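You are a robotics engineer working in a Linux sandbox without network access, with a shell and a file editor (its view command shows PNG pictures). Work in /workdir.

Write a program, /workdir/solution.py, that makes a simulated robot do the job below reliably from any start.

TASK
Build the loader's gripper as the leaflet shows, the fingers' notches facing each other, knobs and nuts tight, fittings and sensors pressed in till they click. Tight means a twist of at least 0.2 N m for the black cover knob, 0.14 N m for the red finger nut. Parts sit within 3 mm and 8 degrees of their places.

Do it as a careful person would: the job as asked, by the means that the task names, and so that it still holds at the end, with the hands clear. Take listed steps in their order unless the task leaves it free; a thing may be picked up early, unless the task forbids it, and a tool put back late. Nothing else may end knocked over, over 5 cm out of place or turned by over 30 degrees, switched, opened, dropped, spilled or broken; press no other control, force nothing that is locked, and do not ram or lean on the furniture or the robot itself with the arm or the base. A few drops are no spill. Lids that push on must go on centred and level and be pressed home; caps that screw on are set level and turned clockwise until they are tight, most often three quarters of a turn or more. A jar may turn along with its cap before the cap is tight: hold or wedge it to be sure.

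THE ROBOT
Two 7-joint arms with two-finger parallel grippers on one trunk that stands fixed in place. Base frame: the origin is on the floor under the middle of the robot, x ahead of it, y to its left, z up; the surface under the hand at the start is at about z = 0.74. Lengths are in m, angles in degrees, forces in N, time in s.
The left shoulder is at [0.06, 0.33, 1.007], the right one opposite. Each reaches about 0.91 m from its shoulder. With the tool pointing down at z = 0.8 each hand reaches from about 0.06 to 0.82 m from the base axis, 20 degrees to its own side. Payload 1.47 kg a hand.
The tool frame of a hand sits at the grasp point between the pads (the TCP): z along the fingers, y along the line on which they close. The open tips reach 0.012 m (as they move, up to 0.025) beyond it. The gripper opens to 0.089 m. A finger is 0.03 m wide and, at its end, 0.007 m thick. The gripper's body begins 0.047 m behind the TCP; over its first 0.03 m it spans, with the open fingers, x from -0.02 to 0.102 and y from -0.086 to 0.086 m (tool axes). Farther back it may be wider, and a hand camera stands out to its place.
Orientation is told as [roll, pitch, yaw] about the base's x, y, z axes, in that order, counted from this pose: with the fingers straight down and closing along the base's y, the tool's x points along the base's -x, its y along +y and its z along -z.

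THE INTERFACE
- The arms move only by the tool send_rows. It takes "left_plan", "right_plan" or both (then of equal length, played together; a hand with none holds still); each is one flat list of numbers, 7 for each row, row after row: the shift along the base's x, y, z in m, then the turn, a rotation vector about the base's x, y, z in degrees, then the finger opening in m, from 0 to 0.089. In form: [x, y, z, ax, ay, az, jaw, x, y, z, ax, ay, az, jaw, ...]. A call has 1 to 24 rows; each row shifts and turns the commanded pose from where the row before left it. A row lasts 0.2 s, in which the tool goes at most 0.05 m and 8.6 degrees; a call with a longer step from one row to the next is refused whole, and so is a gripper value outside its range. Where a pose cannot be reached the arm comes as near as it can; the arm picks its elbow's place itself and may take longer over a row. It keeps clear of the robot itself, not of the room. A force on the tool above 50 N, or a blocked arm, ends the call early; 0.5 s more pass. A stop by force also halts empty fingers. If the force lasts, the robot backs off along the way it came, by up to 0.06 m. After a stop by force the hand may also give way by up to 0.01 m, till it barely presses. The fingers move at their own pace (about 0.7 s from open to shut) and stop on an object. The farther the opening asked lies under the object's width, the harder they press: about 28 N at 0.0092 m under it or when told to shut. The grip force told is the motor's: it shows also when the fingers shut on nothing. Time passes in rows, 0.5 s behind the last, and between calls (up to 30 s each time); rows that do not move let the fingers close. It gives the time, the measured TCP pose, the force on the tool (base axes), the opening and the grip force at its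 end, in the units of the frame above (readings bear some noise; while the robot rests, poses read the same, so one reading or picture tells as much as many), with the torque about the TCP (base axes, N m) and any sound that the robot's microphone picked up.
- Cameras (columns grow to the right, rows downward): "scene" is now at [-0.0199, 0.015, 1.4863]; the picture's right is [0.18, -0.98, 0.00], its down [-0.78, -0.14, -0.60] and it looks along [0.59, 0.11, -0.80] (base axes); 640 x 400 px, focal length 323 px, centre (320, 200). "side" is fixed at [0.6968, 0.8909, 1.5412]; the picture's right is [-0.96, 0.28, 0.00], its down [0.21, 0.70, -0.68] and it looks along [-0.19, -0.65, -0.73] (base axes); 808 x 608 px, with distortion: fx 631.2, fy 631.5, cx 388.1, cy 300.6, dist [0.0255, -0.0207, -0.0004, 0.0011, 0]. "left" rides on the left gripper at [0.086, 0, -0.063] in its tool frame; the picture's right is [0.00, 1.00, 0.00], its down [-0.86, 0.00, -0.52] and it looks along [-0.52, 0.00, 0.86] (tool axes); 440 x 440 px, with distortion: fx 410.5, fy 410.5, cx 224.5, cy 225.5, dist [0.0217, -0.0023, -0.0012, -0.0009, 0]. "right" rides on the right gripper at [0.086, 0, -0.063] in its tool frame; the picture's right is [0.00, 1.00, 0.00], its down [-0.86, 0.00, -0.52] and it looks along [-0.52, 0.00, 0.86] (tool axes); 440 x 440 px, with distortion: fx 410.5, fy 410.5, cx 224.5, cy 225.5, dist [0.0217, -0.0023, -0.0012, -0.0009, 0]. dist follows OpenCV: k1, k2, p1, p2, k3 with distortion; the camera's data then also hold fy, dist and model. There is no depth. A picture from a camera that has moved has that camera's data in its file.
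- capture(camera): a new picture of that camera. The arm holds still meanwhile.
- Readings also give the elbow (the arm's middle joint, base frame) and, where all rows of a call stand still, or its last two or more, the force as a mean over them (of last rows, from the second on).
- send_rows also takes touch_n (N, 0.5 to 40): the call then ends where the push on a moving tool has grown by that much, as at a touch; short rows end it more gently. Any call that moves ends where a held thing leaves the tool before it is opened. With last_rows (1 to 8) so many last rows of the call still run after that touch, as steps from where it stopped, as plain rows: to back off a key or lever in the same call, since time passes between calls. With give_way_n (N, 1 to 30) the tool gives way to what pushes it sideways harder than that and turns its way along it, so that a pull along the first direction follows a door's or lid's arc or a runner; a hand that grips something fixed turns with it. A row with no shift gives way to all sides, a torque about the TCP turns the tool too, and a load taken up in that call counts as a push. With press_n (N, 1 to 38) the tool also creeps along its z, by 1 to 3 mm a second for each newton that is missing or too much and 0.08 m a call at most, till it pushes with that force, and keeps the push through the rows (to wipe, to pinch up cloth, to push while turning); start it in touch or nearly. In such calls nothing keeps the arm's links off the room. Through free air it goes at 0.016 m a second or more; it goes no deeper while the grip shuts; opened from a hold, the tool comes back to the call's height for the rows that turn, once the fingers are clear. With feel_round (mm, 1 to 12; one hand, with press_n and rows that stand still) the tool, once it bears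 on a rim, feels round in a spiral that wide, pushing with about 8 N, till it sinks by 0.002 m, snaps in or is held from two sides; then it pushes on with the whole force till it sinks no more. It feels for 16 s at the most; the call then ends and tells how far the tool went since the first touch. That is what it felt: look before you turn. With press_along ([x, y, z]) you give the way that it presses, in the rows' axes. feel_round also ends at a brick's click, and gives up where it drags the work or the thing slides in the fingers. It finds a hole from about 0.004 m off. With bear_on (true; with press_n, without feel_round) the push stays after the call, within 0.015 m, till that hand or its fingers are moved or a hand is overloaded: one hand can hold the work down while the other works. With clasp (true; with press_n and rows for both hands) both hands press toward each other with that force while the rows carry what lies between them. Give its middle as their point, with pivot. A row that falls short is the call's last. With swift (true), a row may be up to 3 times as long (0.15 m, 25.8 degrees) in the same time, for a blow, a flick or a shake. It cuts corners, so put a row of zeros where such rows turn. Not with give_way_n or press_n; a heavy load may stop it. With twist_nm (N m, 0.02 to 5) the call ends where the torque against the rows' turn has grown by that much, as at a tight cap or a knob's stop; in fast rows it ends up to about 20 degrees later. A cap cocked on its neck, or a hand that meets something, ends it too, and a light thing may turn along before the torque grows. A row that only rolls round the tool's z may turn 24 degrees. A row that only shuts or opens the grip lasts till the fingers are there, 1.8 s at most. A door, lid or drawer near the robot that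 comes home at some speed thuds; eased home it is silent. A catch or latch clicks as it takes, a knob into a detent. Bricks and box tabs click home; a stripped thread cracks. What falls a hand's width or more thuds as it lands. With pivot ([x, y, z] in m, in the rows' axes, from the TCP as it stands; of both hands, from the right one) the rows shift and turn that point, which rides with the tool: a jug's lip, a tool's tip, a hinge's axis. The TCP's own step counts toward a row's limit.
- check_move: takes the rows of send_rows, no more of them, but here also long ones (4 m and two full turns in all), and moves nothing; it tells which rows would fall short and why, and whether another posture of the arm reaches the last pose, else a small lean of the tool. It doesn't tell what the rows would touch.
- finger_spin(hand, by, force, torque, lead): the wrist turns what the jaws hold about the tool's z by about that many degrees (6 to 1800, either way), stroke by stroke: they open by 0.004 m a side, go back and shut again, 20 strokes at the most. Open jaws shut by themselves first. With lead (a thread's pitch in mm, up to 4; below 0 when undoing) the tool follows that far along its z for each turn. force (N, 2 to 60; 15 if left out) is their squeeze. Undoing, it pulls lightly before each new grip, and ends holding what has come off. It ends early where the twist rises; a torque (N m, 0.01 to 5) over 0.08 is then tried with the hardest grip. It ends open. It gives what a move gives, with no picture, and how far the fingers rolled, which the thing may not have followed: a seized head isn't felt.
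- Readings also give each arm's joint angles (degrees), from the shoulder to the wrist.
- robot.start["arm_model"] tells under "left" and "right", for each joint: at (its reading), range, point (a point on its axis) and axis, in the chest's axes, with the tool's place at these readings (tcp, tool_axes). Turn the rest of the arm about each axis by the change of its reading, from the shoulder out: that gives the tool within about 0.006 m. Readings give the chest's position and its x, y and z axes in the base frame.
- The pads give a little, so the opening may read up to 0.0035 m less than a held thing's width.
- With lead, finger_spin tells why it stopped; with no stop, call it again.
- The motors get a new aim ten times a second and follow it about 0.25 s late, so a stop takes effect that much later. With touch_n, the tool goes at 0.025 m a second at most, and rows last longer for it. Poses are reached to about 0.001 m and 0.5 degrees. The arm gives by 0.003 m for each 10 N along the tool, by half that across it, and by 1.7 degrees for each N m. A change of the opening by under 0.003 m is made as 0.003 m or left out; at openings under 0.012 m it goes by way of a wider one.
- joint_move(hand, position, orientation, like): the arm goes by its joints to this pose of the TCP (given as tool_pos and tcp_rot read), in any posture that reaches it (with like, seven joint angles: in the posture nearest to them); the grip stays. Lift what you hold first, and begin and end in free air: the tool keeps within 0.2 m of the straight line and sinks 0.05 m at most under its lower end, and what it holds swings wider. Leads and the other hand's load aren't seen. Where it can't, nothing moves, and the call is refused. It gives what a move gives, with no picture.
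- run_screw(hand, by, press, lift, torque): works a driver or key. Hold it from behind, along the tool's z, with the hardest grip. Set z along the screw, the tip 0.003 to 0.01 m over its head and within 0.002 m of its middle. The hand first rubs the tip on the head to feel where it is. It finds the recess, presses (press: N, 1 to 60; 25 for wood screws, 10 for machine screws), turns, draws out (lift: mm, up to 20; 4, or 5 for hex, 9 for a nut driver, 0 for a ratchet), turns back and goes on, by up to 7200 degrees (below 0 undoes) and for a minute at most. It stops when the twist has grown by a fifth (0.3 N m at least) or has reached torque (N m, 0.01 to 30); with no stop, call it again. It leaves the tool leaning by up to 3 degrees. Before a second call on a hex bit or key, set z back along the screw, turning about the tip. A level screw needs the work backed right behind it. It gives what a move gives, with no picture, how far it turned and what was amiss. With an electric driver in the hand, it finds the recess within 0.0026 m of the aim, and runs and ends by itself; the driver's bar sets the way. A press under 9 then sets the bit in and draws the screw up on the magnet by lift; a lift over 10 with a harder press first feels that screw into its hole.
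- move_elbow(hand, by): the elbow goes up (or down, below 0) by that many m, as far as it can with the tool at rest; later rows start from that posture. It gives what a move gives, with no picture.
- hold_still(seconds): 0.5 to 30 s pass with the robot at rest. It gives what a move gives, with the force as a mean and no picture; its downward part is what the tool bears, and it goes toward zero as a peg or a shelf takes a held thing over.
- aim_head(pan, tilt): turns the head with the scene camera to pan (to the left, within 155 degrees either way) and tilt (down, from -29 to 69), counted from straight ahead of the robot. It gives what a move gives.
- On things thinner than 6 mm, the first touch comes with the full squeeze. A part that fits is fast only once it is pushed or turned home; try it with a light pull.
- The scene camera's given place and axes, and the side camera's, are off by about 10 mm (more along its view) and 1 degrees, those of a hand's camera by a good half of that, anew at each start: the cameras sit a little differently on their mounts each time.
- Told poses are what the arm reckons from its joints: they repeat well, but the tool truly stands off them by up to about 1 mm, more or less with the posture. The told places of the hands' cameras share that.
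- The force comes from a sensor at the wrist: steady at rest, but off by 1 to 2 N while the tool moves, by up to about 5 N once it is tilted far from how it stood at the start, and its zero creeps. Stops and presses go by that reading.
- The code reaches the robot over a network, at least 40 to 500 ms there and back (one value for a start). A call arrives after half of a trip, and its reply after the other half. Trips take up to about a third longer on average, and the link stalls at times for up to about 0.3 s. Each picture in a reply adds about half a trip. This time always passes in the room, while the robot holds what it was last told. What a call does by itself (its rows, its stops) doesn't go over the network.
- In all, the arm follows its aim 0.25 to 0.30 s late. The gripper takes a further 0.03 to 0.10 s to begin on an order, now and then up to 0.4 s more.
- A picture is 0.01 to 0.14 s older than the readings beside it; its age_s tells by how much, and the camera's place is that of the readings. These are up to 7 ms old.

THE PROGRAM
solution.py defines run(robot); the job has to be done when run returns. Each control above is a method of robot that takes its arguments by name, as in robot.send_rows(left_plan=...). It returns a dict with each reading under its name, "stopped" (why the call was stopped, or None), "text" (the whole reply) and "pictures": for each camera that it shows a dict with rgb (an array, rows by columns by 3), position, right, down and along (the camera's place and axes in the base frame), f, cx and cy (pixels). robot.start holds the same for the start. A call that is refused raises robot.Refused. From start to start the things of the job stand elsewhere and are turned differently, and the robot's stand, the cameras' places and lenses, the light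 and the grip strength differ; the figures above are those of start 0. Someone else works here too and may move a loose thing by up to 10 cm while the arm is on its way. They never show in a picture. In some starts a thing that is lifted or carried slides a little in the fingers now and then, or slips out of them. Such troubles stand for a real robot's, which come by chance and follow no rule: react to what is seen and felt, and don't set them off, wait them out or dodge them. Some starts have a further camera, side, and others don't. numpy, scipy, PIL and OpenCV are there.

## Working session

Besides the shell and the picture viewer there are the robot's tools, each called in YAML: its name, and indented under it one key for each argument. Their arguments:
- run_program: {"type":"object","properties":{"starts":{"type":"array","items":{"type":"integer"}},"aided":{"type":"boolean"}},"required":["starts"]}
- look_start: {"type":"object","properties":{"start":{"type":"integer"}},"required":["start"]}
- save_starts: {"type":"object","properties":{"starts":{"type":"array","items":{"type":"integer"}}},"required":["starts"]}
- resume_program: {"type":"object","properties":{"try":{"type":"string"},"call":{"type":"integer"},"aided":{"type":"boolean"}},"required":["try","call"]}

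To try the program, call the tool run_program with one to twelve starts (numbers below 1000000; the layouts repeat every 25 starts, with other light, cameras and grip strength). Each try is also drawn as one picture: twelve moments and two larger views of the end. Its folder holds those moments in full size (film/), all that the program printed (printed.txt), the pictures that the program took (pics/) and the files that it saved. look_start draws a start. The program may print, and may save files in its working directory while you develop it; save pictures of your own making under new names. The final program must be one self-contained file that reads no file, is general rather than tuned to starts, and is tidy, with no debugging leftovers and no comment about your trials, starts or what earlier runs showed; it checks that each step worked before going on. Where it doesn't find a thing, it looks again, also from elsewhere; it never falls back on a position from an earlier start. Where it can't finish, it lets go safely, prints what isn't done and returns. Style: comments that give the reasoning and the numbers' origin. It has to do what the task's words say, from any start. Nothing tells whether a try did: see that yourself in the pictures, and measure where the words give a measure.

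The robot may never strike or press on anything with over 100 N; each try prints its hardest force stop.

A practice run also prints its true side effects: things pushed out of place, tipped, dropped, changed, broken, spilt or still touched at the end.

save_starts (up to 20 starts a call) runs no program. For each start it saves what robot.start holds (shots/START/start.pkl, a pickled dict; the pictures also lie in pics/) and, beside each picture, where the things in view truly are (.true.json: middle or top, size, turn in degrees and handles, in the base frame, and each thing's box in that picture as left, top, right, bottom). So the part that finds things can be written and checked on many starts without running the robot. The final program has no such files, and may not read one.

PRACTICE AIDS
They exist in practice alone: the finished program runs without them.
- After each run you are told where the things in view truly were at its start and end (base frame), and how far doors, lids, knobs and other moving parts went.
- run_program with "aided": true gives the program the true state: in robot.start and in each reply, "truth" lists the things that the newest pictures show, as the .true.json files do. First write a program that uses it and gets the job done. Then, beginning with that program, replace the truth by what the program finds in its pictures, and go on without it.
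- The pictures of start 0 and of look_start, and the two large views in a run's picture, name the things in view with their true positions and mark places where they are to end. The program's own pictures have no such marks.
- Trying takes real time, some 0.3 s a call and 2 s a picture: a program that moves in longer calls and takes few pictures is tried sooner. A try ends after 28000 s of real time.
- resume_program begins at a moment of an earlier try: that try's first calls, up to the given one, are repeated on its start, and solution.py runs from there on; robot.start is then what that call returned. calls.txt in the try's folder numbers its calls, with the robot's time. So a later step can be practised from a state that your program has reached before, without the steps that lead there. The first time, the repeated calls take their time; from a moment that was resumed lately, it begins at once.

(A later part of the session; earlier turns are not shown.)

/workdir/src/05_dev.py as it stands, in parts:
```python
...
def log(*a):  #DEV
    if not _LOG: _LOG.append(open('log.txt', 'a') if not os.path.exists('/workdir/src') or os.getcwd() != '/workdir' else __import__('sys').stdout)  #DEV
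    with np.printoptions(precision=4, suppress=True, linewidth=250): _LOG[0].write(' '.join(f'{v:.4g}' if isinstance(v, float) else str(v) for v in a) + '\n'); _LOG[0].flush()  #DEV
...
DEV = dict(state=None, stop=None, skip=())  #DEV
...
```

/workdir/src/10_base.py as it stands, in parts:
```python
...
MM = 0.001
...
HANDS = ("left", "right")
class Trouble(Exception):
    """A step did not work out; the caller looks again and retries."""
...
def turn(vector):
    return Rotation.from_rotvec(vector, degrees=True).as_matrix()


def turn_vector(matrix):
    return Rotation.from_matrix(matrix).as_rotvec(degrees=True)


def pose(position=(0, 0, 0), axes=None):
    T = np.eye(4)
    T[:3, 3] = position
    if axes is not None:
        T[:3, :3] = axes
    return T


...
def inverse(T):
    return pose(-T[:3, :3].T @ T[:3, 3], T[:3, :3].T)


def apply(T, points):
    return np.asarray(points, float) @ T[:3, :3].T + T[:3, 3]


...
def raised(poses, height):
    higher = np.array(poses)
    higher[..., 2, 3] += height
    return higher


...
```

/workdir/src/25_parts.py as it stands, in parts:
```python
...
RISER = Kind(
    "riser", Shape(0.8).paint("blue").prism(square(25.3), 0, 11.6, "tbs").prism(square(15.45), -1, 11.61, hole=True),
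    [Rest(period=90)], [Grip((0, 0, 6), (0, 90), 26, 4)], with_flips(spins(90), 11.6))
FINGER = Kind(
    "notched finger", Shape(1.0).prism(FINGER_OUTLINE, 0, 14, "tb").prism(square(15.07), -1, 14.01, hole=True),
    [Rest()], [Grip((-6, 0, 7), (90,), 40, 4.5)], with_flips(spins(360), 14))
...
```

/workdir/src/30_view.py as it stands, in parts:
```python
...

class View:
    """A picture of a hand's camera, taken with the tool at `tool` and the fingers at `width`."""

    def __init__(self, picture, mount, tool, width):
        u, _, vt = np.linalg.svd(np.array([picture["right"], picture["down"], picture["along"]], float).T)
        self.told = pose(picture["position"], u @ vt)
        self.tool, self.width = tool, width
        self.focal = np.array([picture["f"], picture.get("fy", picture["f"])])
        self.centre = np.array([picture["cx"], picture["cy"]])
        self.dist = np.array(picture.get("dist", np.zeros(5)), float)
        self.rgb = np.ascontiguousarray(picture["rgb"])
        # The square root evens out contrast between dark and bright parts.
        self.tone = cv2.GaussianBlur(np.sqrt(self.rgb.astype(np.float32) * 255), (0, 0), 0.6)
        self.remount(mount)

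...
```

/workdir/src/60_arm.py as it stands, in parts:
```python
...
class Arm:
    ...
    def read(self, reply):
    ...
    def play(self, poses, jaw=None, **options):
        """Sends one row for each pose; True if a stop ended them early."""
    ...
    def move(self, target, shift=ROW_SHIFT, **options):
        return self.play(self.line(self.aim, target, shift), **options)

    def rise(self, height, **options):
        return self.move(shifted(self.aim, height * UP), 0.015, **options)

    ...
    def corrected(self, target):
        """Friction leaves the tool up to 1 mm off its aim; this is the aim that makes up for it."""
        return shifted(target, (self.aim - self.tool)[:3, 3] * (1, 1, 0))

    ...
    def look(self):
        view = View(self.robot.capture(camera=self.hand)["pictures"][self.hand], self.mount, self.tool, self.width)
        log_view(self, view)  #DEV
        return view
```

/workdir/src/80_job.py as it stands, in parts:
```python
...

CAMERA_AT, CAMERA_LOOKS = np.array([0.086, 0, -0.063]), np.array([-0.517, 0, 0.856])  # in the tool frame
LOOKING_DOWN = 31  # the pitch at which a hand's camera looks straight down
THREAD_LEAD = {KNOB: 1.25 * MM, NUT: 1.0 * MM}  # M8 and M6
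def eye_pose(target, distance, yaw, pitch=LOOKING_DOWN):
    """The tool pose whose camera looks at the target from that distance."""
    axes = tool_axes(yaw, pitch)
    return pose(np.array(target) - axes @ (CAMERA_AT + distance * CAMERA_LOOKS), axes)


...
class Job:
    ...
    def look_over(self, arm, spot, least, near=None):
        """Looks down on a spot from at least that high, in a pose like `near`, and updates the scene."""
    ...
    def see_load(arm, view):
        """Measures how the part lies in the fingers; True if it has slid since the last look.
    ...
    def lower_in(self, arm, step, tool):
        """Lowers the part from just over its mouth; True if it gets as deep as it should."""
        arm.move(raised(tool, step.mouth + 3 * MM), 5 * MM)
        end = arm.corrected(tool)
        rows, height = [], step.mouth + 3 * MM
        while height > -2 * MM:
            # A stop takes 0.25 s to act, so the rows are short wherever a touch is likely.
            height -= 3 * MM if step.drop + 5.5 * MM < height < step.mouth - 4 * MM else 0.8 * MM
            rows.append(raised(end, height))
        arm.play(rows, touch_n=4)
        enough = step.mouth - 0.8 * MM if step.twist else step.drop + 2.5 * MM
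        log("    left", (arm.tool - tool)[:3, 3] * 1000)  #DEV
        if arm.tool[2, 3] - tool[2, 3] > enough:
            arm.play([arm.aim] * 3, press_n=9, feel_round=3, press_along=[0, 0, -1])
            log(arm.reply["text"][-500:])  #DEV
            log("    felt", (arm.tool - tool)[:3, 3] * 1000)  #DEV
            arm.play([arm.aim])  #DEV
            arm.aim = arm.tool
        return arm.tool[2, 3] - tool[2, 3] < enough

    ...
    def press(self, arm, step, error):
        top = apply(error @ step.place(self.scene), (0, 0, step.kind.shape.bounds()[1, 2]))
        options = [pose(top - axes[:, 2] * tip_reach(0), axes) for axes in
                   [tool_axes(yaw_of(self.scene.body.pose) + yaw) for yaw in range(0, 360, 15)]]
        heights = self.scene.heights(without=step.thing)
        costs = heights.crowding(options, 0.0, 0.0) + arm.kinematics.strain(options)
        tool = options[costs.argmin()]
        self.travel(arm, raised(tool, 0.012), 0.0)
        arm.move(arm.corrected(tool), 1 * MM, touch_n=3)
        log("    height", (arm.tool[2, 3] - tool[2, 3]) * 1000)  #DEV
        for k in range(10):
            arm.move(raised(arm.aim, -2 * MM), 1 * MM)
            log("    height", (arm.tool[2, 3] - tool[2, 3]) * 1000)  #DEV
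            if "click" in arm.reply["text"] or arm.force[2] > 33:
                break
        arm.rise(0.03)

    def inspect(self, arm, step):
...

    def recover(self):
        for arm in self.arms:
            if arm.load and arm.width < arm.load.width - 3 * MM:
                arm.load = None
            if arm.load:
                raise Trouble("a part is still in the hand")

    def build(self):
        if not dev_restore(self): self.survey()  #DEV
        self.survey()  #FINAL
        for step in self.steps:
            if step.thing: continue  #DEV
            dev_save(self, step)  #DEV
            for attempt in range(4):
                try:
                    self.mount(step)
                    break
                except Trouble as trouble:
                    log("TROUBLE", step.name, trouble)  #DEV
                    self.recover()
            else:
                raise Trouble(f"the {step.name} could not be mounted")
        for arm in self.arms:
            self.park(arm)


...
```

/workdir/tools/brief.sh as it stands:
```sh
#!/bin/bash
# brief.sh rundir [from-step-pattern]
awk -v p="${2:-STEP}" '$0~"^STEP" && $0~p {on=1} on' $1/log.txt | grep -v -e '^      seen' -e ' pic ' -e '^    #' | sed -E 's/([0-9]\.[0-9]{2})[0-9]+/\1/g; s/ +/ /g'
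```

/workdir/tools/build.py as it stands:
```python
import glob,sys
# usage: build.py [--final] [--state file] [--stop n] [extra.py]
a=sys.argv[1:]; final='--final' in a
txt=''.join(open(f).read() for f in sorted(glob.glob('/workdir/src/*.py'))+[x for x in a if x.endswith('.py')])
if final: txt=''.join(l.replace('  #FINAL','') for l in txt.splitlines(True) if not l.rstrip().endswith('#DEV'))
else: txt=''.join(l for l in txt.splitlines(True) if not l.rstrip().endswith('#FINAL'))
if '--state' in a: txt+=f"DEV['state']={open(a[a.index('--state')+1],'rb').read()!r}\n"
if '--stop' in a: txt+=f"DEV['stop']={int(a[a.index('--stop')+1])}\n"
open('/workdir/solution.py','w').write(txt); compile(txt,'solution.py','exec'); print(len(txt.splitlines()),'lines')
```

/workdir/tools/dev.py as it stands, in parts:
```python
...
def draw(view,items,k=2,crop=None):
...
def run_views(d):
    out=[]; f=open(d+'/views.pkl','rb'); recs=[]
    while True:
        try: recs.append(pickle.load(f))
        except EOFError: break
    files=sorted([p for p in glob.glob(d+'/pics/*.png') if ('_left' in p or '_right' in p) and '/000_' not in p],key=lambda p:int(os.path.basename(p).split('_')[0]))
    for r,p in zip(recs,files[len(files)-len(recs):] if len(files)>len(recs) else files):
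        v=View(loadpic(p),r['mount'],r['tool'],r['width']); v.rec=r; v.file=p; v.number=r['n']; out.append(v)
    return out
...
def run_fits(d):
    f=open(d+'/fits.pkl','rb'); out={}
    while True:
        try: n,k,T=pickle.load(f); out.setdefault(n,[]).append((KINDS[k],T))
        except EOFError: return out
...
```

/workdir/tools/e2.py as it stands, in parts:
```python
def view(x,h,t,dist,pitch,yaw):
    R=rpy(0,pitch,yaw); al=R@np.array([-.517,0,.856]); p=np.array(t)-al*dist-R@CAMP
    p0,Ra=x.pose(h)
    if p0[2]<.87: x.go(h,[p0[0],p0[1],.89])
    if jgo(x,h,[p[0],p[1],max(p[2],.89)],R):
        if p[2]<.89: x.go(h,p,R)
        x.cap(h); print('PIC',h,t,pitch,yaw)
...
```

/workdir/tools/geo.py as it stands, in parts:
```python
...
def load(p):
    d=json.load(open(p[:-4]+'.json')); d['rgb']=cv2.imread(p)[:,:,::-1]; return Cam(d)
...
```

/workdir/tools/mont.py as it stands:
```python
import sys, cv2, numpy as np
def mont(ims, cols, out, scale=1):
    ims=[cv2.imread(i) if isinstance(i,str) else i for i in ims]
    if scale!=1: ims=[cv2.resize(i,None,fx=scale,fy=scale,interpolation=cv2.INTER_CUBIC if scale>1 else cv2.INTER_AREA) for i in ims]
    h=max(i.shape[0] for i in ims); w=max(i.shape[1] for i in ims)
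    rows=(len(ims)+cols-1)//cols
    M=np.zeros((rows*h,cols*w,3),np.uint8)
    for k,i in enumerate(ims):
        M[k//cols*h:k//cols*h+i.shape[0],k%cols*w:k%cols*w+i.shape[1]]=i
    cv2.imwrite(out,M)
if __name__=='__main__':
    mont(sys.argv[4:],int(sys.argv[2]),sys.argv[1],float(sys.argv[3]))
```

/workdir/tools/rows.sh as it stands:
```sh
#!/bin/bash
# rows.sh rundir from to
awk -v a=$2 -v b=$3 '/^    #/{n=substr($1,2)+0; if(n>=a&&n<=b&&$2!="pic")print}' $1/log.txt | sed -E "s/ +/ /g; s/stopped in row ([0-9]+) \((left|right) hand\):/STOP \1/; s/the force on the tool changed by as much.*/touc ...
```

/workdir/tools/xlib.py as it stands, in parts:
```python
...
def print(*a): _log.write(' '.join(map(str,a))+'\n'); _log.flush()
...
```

```bash
cd /workdir && tools/brief.sh runs/015_start1 | grep -E '^(STEP|TROUBLE)|left \[|felt|twists|sits|SLID|^ rack' | sed 's/np.float64//g; s/ real.*//' | tr '\n' ';' | cut -c1-3500; echo; grep -m1 -A9 'press_n' runs/015_start1/log.txt | cut -c1-420 | sed -E 's/ +/ /g'; grep -n -i click runs/015_start1/log.txt | sed -E 's/ +/ /g' | cut -c1-200
```

```text
STEP 6 left riser at #1 call 303; load riser 0.83 3.31 [ 1.01 -0.10 0.29] [0.00 0.82 0.00] SLID; rack [-1.03 -0.31 0. ] ((0.80), 169); left [-0.49 -0.12 0.13 ]; rack [-0.05 0.14 -0. ] ((0.84), 93); sits left riser ((0.85), 219) [ 0.22 -0.40 1.43] [ 0.21 -0.26 -0.17];STEP 7 right riser at #20 call 322;TROUBLE right riser the riser is no longer where it was seen; rack [-0.00 -0.08 0. ] ((0.77), 144); left [-0.31 0.56 0.17]; rack [ 0.11 0.23 -0. ] ((0.74), 102); sits right riser ((0.81), 239) [ 0.17 -0.89 3.44] [-0.02 0.07 -0.55];STEP 8 left notched finger at #44 call 346; load notched finger 0.83 4.28 [ 2.15 0.66 -0.92 ] [-0.03 1.02 0.03] SLID; rack [ 0.02 -0.07 0. ] ((0.83), 91);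 left [0.29 0.58 0.62]; rack [1.09 0.00 0. ] ((0.78), 69); sits left notched finger ((0.81), 310) [ 0.53 -0.28 1.09] [-0.30 0.15 0.00];STEP 9 right notched finger at #62 call 364; rack [-0.23 -0.10 0. ] ((0.82), 74); left [-0.00 0.54 -0.09]; rack [-0.11 -0.25 0. ] ((0.84), 67); sits right notched finger ((0.82), 311) [-1.30 -0.48 1.08] [-0.27 0.15 -0.16];STEP 10 left nut at #79 call 381; rack [ 0.28 -0.08 0. ] ((0.84), 62); left [-0.22 -0.40 6.30]; twists [(0.25)]; rack [-0.29 0.30 0. ] ((0.62), 5); sits left nut ((0.70), 150) [0.49 0.16 2.41] [ 0.03 -0.93 -0.00];STEP 11 right nut at #141 call 443; rack [0.23 0.11 0. ] ((0.88), 77); left [-0.71 0.28 6.06 ]; twists [(0.26)]; rack [-1.14 0.71 0. ] ((0.89), 4); sits right nut ((0.67), 150) [0.05 1.59 1.31] [ 0.41 -0.26 -0.04];STEP 12 left fitting at #202 call 504; load fitting 0.75 2.73 [ 0.15 -0.52 0.95] [-0.01 -1.48 0.02] SLID; left [-0.11 0.24 11.00]; felt [-0.61 0.94 2.80]; sits left fitting ((0.80), 131) [-0.08 0.06 0.59] [0.56 0.04 1.45];STEP 13 right fitting at #238 call 540; left [ 0.30 -0.09 3.57]; sits right fitting ((0.81), 131) [-0.30 0.01 0.11] [0.48 0.06 2.34];STEP 14 left sensor at #289 call 591; load sensor 0.71 3.01 [ 0.57 -0.12 0.48] [ 0.03 0.25 -0.01] SLID; left [-0.12 0.64 2.04]; sits left sensor ((0.89), 94) [-0.72 -0.30 -1.21] [-0.26 0.59 -0.01];STEP 15 right sensor at #338 call 640; load sensor 0.74 2.50 [ 0.17 -0.45 0.70] [ 0.02 -1.05 -0.00] SLID; left [0.36 0.38 1.47]; sits right sensor ((0.87), 99) [-0.40 -0.37 -0.90 ] [-0.36 0.43 -0.01 ];

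 #220 t=1071.2 l 3 {'press_n': 9, 'feel_round': 3, 'press_along': [0, 0, -1]} [549.5 -23.4 797.2] [-0.2, -29.9, -0.4] e [-0.5 0.7 -8.2] F [ 1.5 -0.7 0.1] Mz 0.04 w 0.0187 [ 32 30 6 113 -60 23 -90] the left tool went since the first touch: [-0.0011, 0.0007, -0.0003] stopped in row 3 (left hand): it sank and bears again, or is held from two sides; the commanded pose is now th
e: 0.1
right_joint angles: [-18.6, -45.6, -14.7, 148.6, 6.8, 49.4, -35.0]
right_elbow: [-0.1091, -0.2869, 1.2482]
left joints allow a turn about the tool's z of: [90.0, -350.0]
the left tool went since the first touch: [-0.0011, 0.0007, -0.0003]
chest position: [0.0, -0.0001, 1.007]
chest axes: [[1.0, 0.0, 0.0], [0.0, 1.0, 0.0], [0.0, 0.0, 1.0]]
head pan, tilt: [4.1, 52.5]
stopped in row 3 (left hand): it sank and bears again, or is held from two sides; the commanded pose is now the measured one
```

View /workdir/runs/015_start1/film.png

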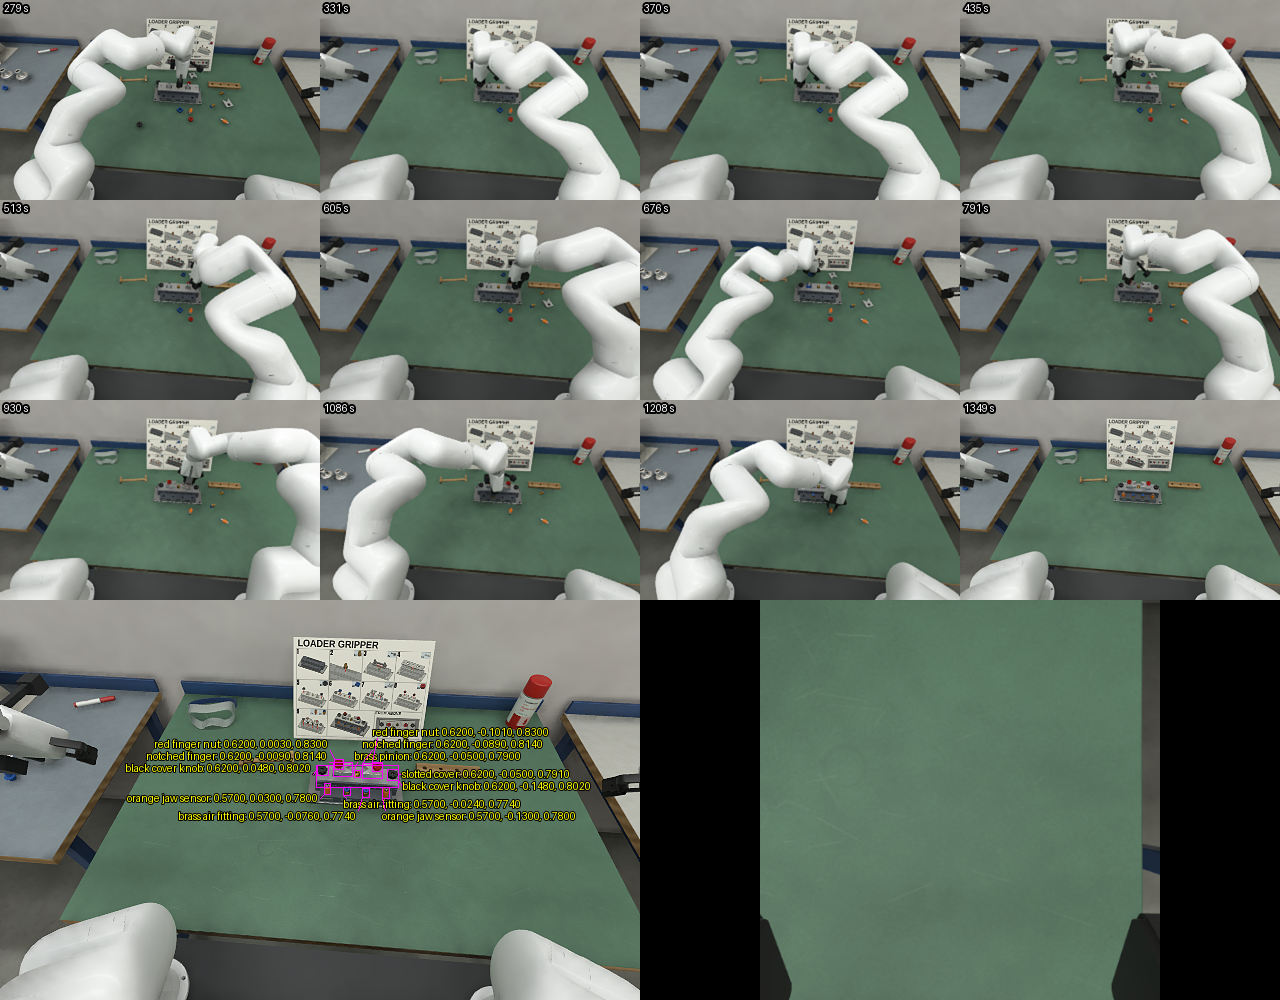

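```bash
cd /workdir && tools/rows.sh runs/015_start1 221 236 150 | cut -d' ' -f2,4- ; tools/brief.sh runs/015_start1 'left fitting' | grep -E 'STEP|height' | sed 's/ real.*//; s/height//' | tr '\n' ';'; grep -o -i -h -E '.{30}(sound|heard|click|thud|crack).{40}' runs/015_start1/log.txt runs/015_start1/calls.txt | head -5
```

```text
#221 l 1 [549.5 -23.5 797.2] [-0.2, -30.0, -0.4] e [0. -0.1 0. ] F [1.4 -0.7 0.7] Mz 0.04 w 0.0187 j7=-90 
#222 l 1 [549.5 -23.3 797.1] [-0.1, -29.9, -0.4] e [0. 0.2 -0.1] F [-0.2 -0.5 -0.6] Mz 0.03 w 0.0257 j7=-90 
#223 l 4 [549.1 -22.9 841.5] [-0.1, -29.9, -0.5] e [-0.4 0.6 -0.7] F [-0.2 -0.1 -0.4] Mz 0.01 w 0.0257 j7=-98 
#224 l 14 [570.1 -24.3 864.5] [0.0, -0.1, 105.2] e [0.1 -0.1 0. ] F [0.2 -0.1 -0.2] Mz -0.01 w 0 j7=-36 
#225 l 3 [569.7 -23.5 825.2] [0.0, -0.1, 105.1] e [-0.3 0.7 -0.1] F [0.5 -0.2 -0.3] Mz -0.01 w 0 j7=-36 
#226 l 13 {'touch_n': 3} [570. -24.9 814.8] [0.0, -0.1, 105.1] e [-0.2 0. 1.5] F [0.6 -0.4 1. ] Mz -0.02 w 0 j7=-36 STOP 13 touch
#227 l 3 [569.5 -24.9 814.8] [0.0, -0.1, 105.1] e [-0.5 0. 2. ] F [-0.1 0.6 3.5] Mz -0.01 w 0 j7=-36 
#228 l 3 [570.2 -25.3 814.8] [-0.1, -0.1, 105.1] e [0.2 -0.4 4. ] F [-1.1 1.1 6.3] Mz -0.01 w 0 j7=-36 
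#229 l 3 [570.1 -25.4 814.7] [-0.2, -0.1, 105.1] e [0.1 -0.5 5.9] F [-1.6 2.3 9.2] Mz -0.01 w 0 j7=-36 
#230 l 3 [570.5 -25.4 814.7] [-0.2, -0.1, 105.1] e [0.5 -0.5 7.9] F [-3. 3.3 12.2] Mz -0.01 w 0 j7=-36 
#231 l 3 [570.7 -25.5 814.7] [-0.2, -0.1, 105.1] e [0.7 -0.6 9.9] F [-4.5 4.4 15.4] Mz -0.01 w 0 j7=-36 
#232 l 3 [570.8 -25.4 814.6] [-0.2, 0.0, 105.1] e [0.8 -0.5 11.8] F [-5.3 4.1 18. ] Mz -0.01 w 0 j7=-36 
#233 l 3 [570.7 -25.3 813.6] [-0.1, -0.1, 105.0] e [0.7 -0.4 12.8] F [-7.6 6.2 20.8] Mz -0.08 w 0 j7=-36 heard: snap
#234 l 3 [570.8 -25.3 813.6] [-0.2, -0.1, 105.0] e [0.8 -0.4 14.8] F [-9.4 8. 25.2] Mz -0.06 w 0 j7=-36 
#235 l 3 [571. -25.3 813.6] [-0.2, -0.1, 105.0] e [1. -0.4 16.8] F [-11. 9.4 28.5] Mz -0.13 w 0 j7=-36 
#236 l 3 [571.2 -25.3 813.6] [-0.2, -0.1, 105.0] e [1.2 -0.4 18.8] F [-12.3 10.2 31.2] Mz -0.04 w 0 j7=-36 
STEP 12 left fitting at #202 call 504;  1.45;  1.45;  1.45;  1.35;  1.35;  1.35;  1.25;  0.25;  0.25;  0.25;  0.25;STEP 13 right fitting at #238 call 540;  1.17;  1.17;  1.17;  1.07;  1.17;  1.17;  1.07;  0.07;  0.07;  0.07;  0.07;STEP 14 left sensor at #289 call 591;  1.28;  1.18;  1.18;  0.88;  0.78;  0.48;  -0.11;  -0.11;  -0.11;  -0.11;  -0.21;STEP 15 right sensor at #338 call 640;  0.96;  0.86;  0.76;  0.76;  0.66;  0.66;  -0.33;  -0.33;  -0.33;  -0.33;  -0.43;
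```

```bash
cd /workdir && python3 - <<'EOF'
exec(open('/workdir/tools/dev.py').read())
d='runs/015_start1'; F=run_fits(d); vs={v.number:v for v in run_views(d)}
ims=[]
for K in (RISER,FINGER):
    ns=[n for n,v in F.items() if v[0][0] is K][1:3]
    for n in ns:
        v=vs[n]; T=F[n][0][1]; print(K.name,n,(inverse(v.tool)@T)[:3,3]*1000,v.width,v.tool[:3,3])
        ims.append(draw(v,[(K.shape,T)],2.5)[560:1100,290:830])
cv2.imwrite('v/a.png',np.vstack([np.hstack(ims[:2]),np.hstack(ims[2:])]))
EOF
```

```text
riser 11 [-0.878  0.742 26.737] 0.0259 [ 0.499 -0.065  0.767]
riser 14 [ 0.252  0.638 27.04 ] 0.0259 [0.621 0.003 0.88 ]
notched finger 53 [-2.685 -0.163 29.332] 0.0401 [ 0.771 -0.143  0.768]
notched finger 56 [-0.326  0.511 28.455] 0.0401 [ 0.62  -0.006  0.881]
```

View /workdir/v/a.png

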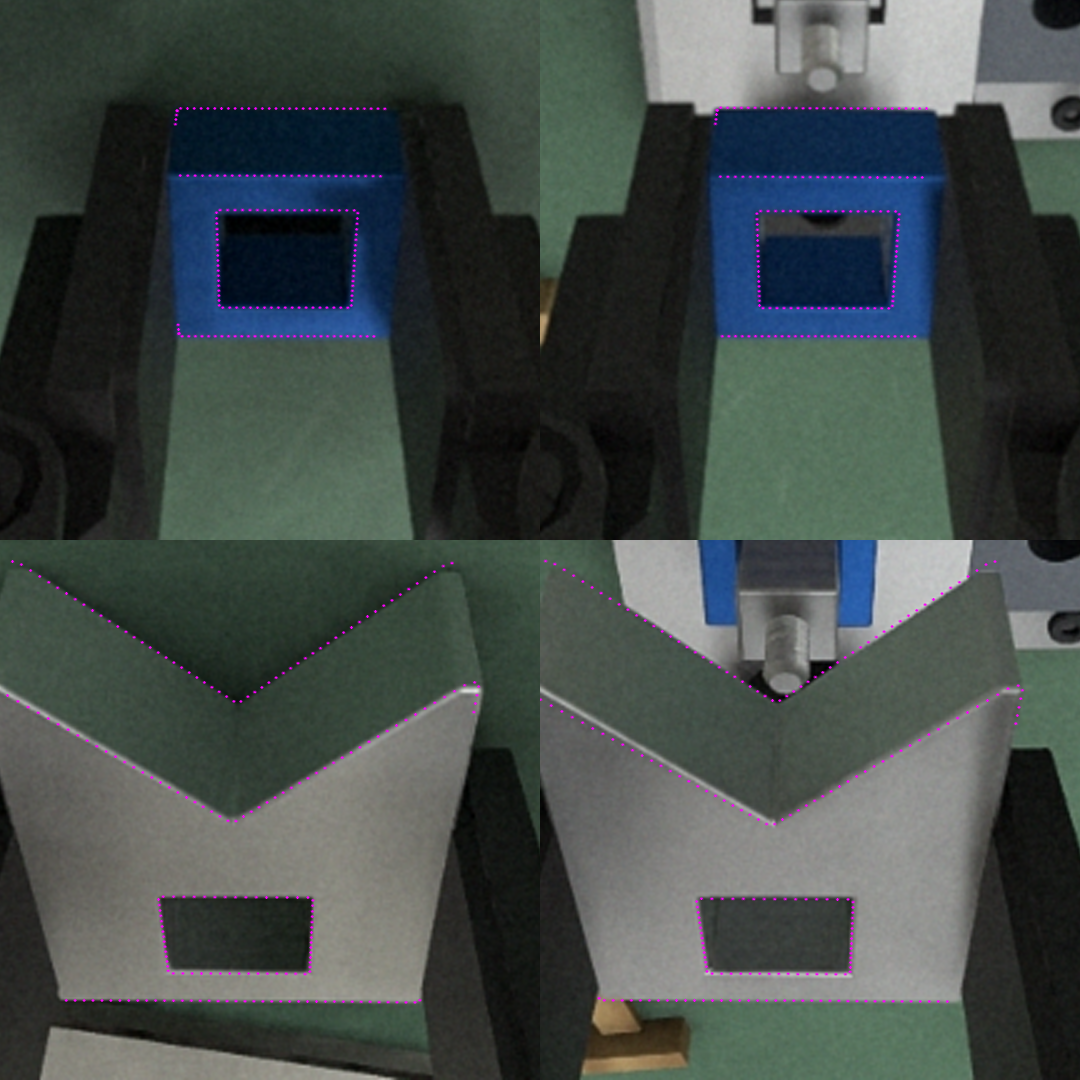

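```bash
cd /workdir && python3 - <<'EOF'
exec(open('/workdir/tools/dev.py').read())
d='runs/015_start1'; vs=run_views(d)
for h in HANDS:
    M=[inverse(v.tool)@v.told for v in vs if v.rec['hand']==h]; m=np.median([x[:3,3] for x in M],0)
    print(h,m*1000,np.std([x[:3,3] for x in M],0)*1000,np.std([turn_vector(x[:3,:3]@M[0][:3,:3].T) for x in M],0))
for v in vs:
    if v.number in (11,14,53,56):
        M=inverse(v.tool)@v.told; print(v.number,M[:3,3]*1000,turn_vector(M[:3,:3]),v.rec['hand'],os.path.basename(v.file),np.abs(v.rec['told']-v.told).max())
print(open(vs[0].file[:-4]+'.json').read().replace(' ','').replace('\n','')[:400])
EOF
```

```text
left [ 86.371   0.209 -62.443] [0.403 0.345 0.24 ] [0.057 0.054 0.036]
right [ 86.185   0.297 -62.713] [0.472 0.466 0.262] [0.053 0.064 0.046]
11 [ 86.532   0.366 -62.502] [-24.447 -24.387  87.539] left 358_left.png 0.0
14 [ 86.869   0.048 -61.761] [-24.397 -24.278  87.484] left 361_left.png 0.0
53 [ 85.659  -0.787 -62.725] [-24.361 -24.337  87.45 ] right 403_right.png 0.0
56 [ 86.783  -0.029 -62.659] [-24.399 -24.296  87.597] right 406_right.png 0.0
{"position":[0.5007,-0.0647,0.9576],"right":[-0.7069,-0.7073,0.0042],"down":[-0.7073,0.7069,0.0089],"along":[-0.0092,0.0033,-1.0],"f":410.5,"cx":224.5,"cy":225.5,"fy":410.5,"dist":[0.0217,-0.0023,-0.0012,-0.0009,0],"model":"radial","age_s":0.086}
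```

```bash
cd /workdir && python3 - <<'EOF'
import re
exec(open('/workdir/tools/dev.py').read())
d='runs/015_start1'; vs=run_views(d); E={}
for l in open(d+'/log.txt'):
    m=re.match(r'\s+#(\d+) t=\S+ \w (\w+) .* e \[([^\]]*)\]',l)
    if m: E[int(m[1])]=(np.array(m[3].split(),float),m[2])
D=[];R=[]
for v in vs:
    if v.number-1 in E:
        cam=apply(v.tool,(0.0863,0.0,-0.0626)); D.append((v.told[:3,3]-cam)*1000); R.append(E[v.number-1][0])
D=np.array(D);R=np.array(R); print(len(D),D.mean(0),D.std(0),R.mean(0),R.std(0),(R+D).std(0),[np.corrcoef(D[:,i],R[:,i])[0,1].round(2) for i in range(3)])
print(np.c_[R,D][:14].round(1).tolist())
EOF
```

```text
58 [ 0.171 -0.404 -0.082] [0.319 0.379 0.294] [-0.002 -0.148 -0.074] [0.467 0.615 0.445] [0.41  0.635 0.435] [np.float64(-0.51), np.float64(-0.25), np.float64(-0.37)]
[[0.9, 1.7, -0.8, 0.2, -0.3, 0.1], [-0.5, 0.0, -0.1, 0.2, -0.6, -0.2], [-0.2, -0.4, -0.3, -0.1, -0.4, -0.1], [0.1, 0.1, 0.1, -0.1, -0.6, -0.8], [0.0, -1.2, -0.3, 0.1, -0.4, -0.2], [-0.0, -0.3, 0.3, 0.2, -0.3, -0.3], [0.3, -0.5, 0.4, -0.3, 0.1, -0.4], [-0.1, -0.6, 0.3, 0.3, -0.3, -0.2], [0.9, -1.0, -0.2, -0.8, -1.0, -0.0], [0.7, -1.7, 0.1, -0.2, -0.2, -0.1], [-0.4, -1.9, 0.2, 0.5, 0.3, -0.3], [0.7, 0.1, -0.1, -0.2, -0.6, -0.3], [-0.7, 1.3, -0.7, 0.5, -1.9, 0.3], [-0.0, -1.0, -0.7, 0.4, -0.7, 0.2]]
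```

```bash
cd /workdir && python3 - <<'EOF'
p='src/30_view.py'; s=open(p).read()
s=s.replace('''class View:
    """A picture of a hand's camera, taken with the tool at `tool` and the fingers at `width`."""

    def __init__(self, picture, mount, tool, width):''','''CAMERA = pose((0.086, 0, -0.063), turn((0, -31.1, 0)) @ turn((0, 0, 90)))  # as told, in the tool frame


class View:
    """A picture of a hand's camera, taken with the fingers at `width`."""

    def __init__(self, picture, mount, width):''')
s=s.replace("self.tool, self.width = tool, width","self.tool, self.width = self.told @ inverse(CAMERA), width")
s=s.replace("over 20\n\n\nCAMERA","over 20\nCAMERA")
open(p,'w').write(s)
p='src/60_arm.py'; s=open(p).read()
s=s.replace('''self.mount, self.tool, self.width)
''','''self.mount, self.width)
        self.tool = view.tool  # this scatters less than the readings do
''')
open(p,'w').write(s)
p='tools/dev.py'; s=open(p).read()
s=s.replace("r['mount'],r['tool'],r['width']","r['mount'],r['width']")
open(p,'w').write(s)
p='src/80_job.py'; s=open(p).read()
s=s.replace('''CAMERA_AT, CAMERA_LOOKS = np.array([0.086, 0, -0.063]), np.array([-0.517, 0, 0.856])  # in the tool frame
''','')
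s=s.replace("axes @ (CAMERA_AT + distance * CAMERA_LOOKS)","axes @ apply(CAMERA, (0, 0, distance))")
s=s.replace('''        arm.move(raised(tool, step.mouth + 3 * MM), 5 * MM)
        end = arm.corrected(tool)''','''        arm.move(raised(tool, step.mouth + 3 * MM), 5 * MM)
        if self.see_load(arm, arm.look()):
            return False
        end = arm.corrected(tool)''')
s=s.replace('''            log(arm.reply["text"][-500:])  #DEV
''','').replace('''            arm.play([arm.aim])  #DEV
''','')
s=s.replace('''        log("    height", (arm.tool[2, 3] - tool[2, 3]) * 1000)  #DEV
        for k in range(10):
            arm.move(raised(arm.aim, -2 * MM), 1 * MM)
            log("    height", (arm.tool[2, 3] - tool[2, 3]) * 1000)  #DEV
            if "click" in arm.reply["text"] or arm.force[2] > 33:
                break
        arm.rise(0.03)
''','''        clicked = False
        while not clicked and arm.force[2] < 36 and arm.aim[2, 3] > tool[2, 3] - 0.03:
            arm.move(raised(arm.aim, -3 * MM), 1 * MM)
            clicked = "snap" in arm.reply["text"] or "click" in arm.reply["text"]
        log("    pressed", clicked, (arm.tool[2, 3] - tool[2, 3]) * 1000, arm.force)  #DEV
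        arm.move(raised(tool, 0.03), 0.01)
''')
a=s.index('    def recover(self'); b=s.index('    def build(self')
s=s[:a]+'''    def recover(self):
        for arm in self.arms:
            if arm.load and arm.width < arm.load.width - 3 * MM:
                arm.load, spot = None, arm.tool[:3, 3].copy()
                arm.aim = arm.tool
                arm.rise(0.03)
                self.look_over(arm, spot, 0.3)
                raise Trouble("slip")  #DEV
            if arm.load:
                raise Trouble("a part is still in the hand")

'''+s[b:]
open(p,'w').write(s)
EOF
python3 - <<'EOF'
exec(open('/workdir/tools/dev.py').read())
vs=run_views('runs/015_start1')
M=[inverse(v.rec['tool'])@v.tool for v in vs]; print(np.mean([m[:3,3] for m in M],0)*1000,np.mean([turn_vector(m[:3,:3]) for m in M],0))
EOF
python3 tools/build.py
```

```text
[0.214 0.356 0.361] [-0.024 -0.04  -0.061]
1785 lines
```

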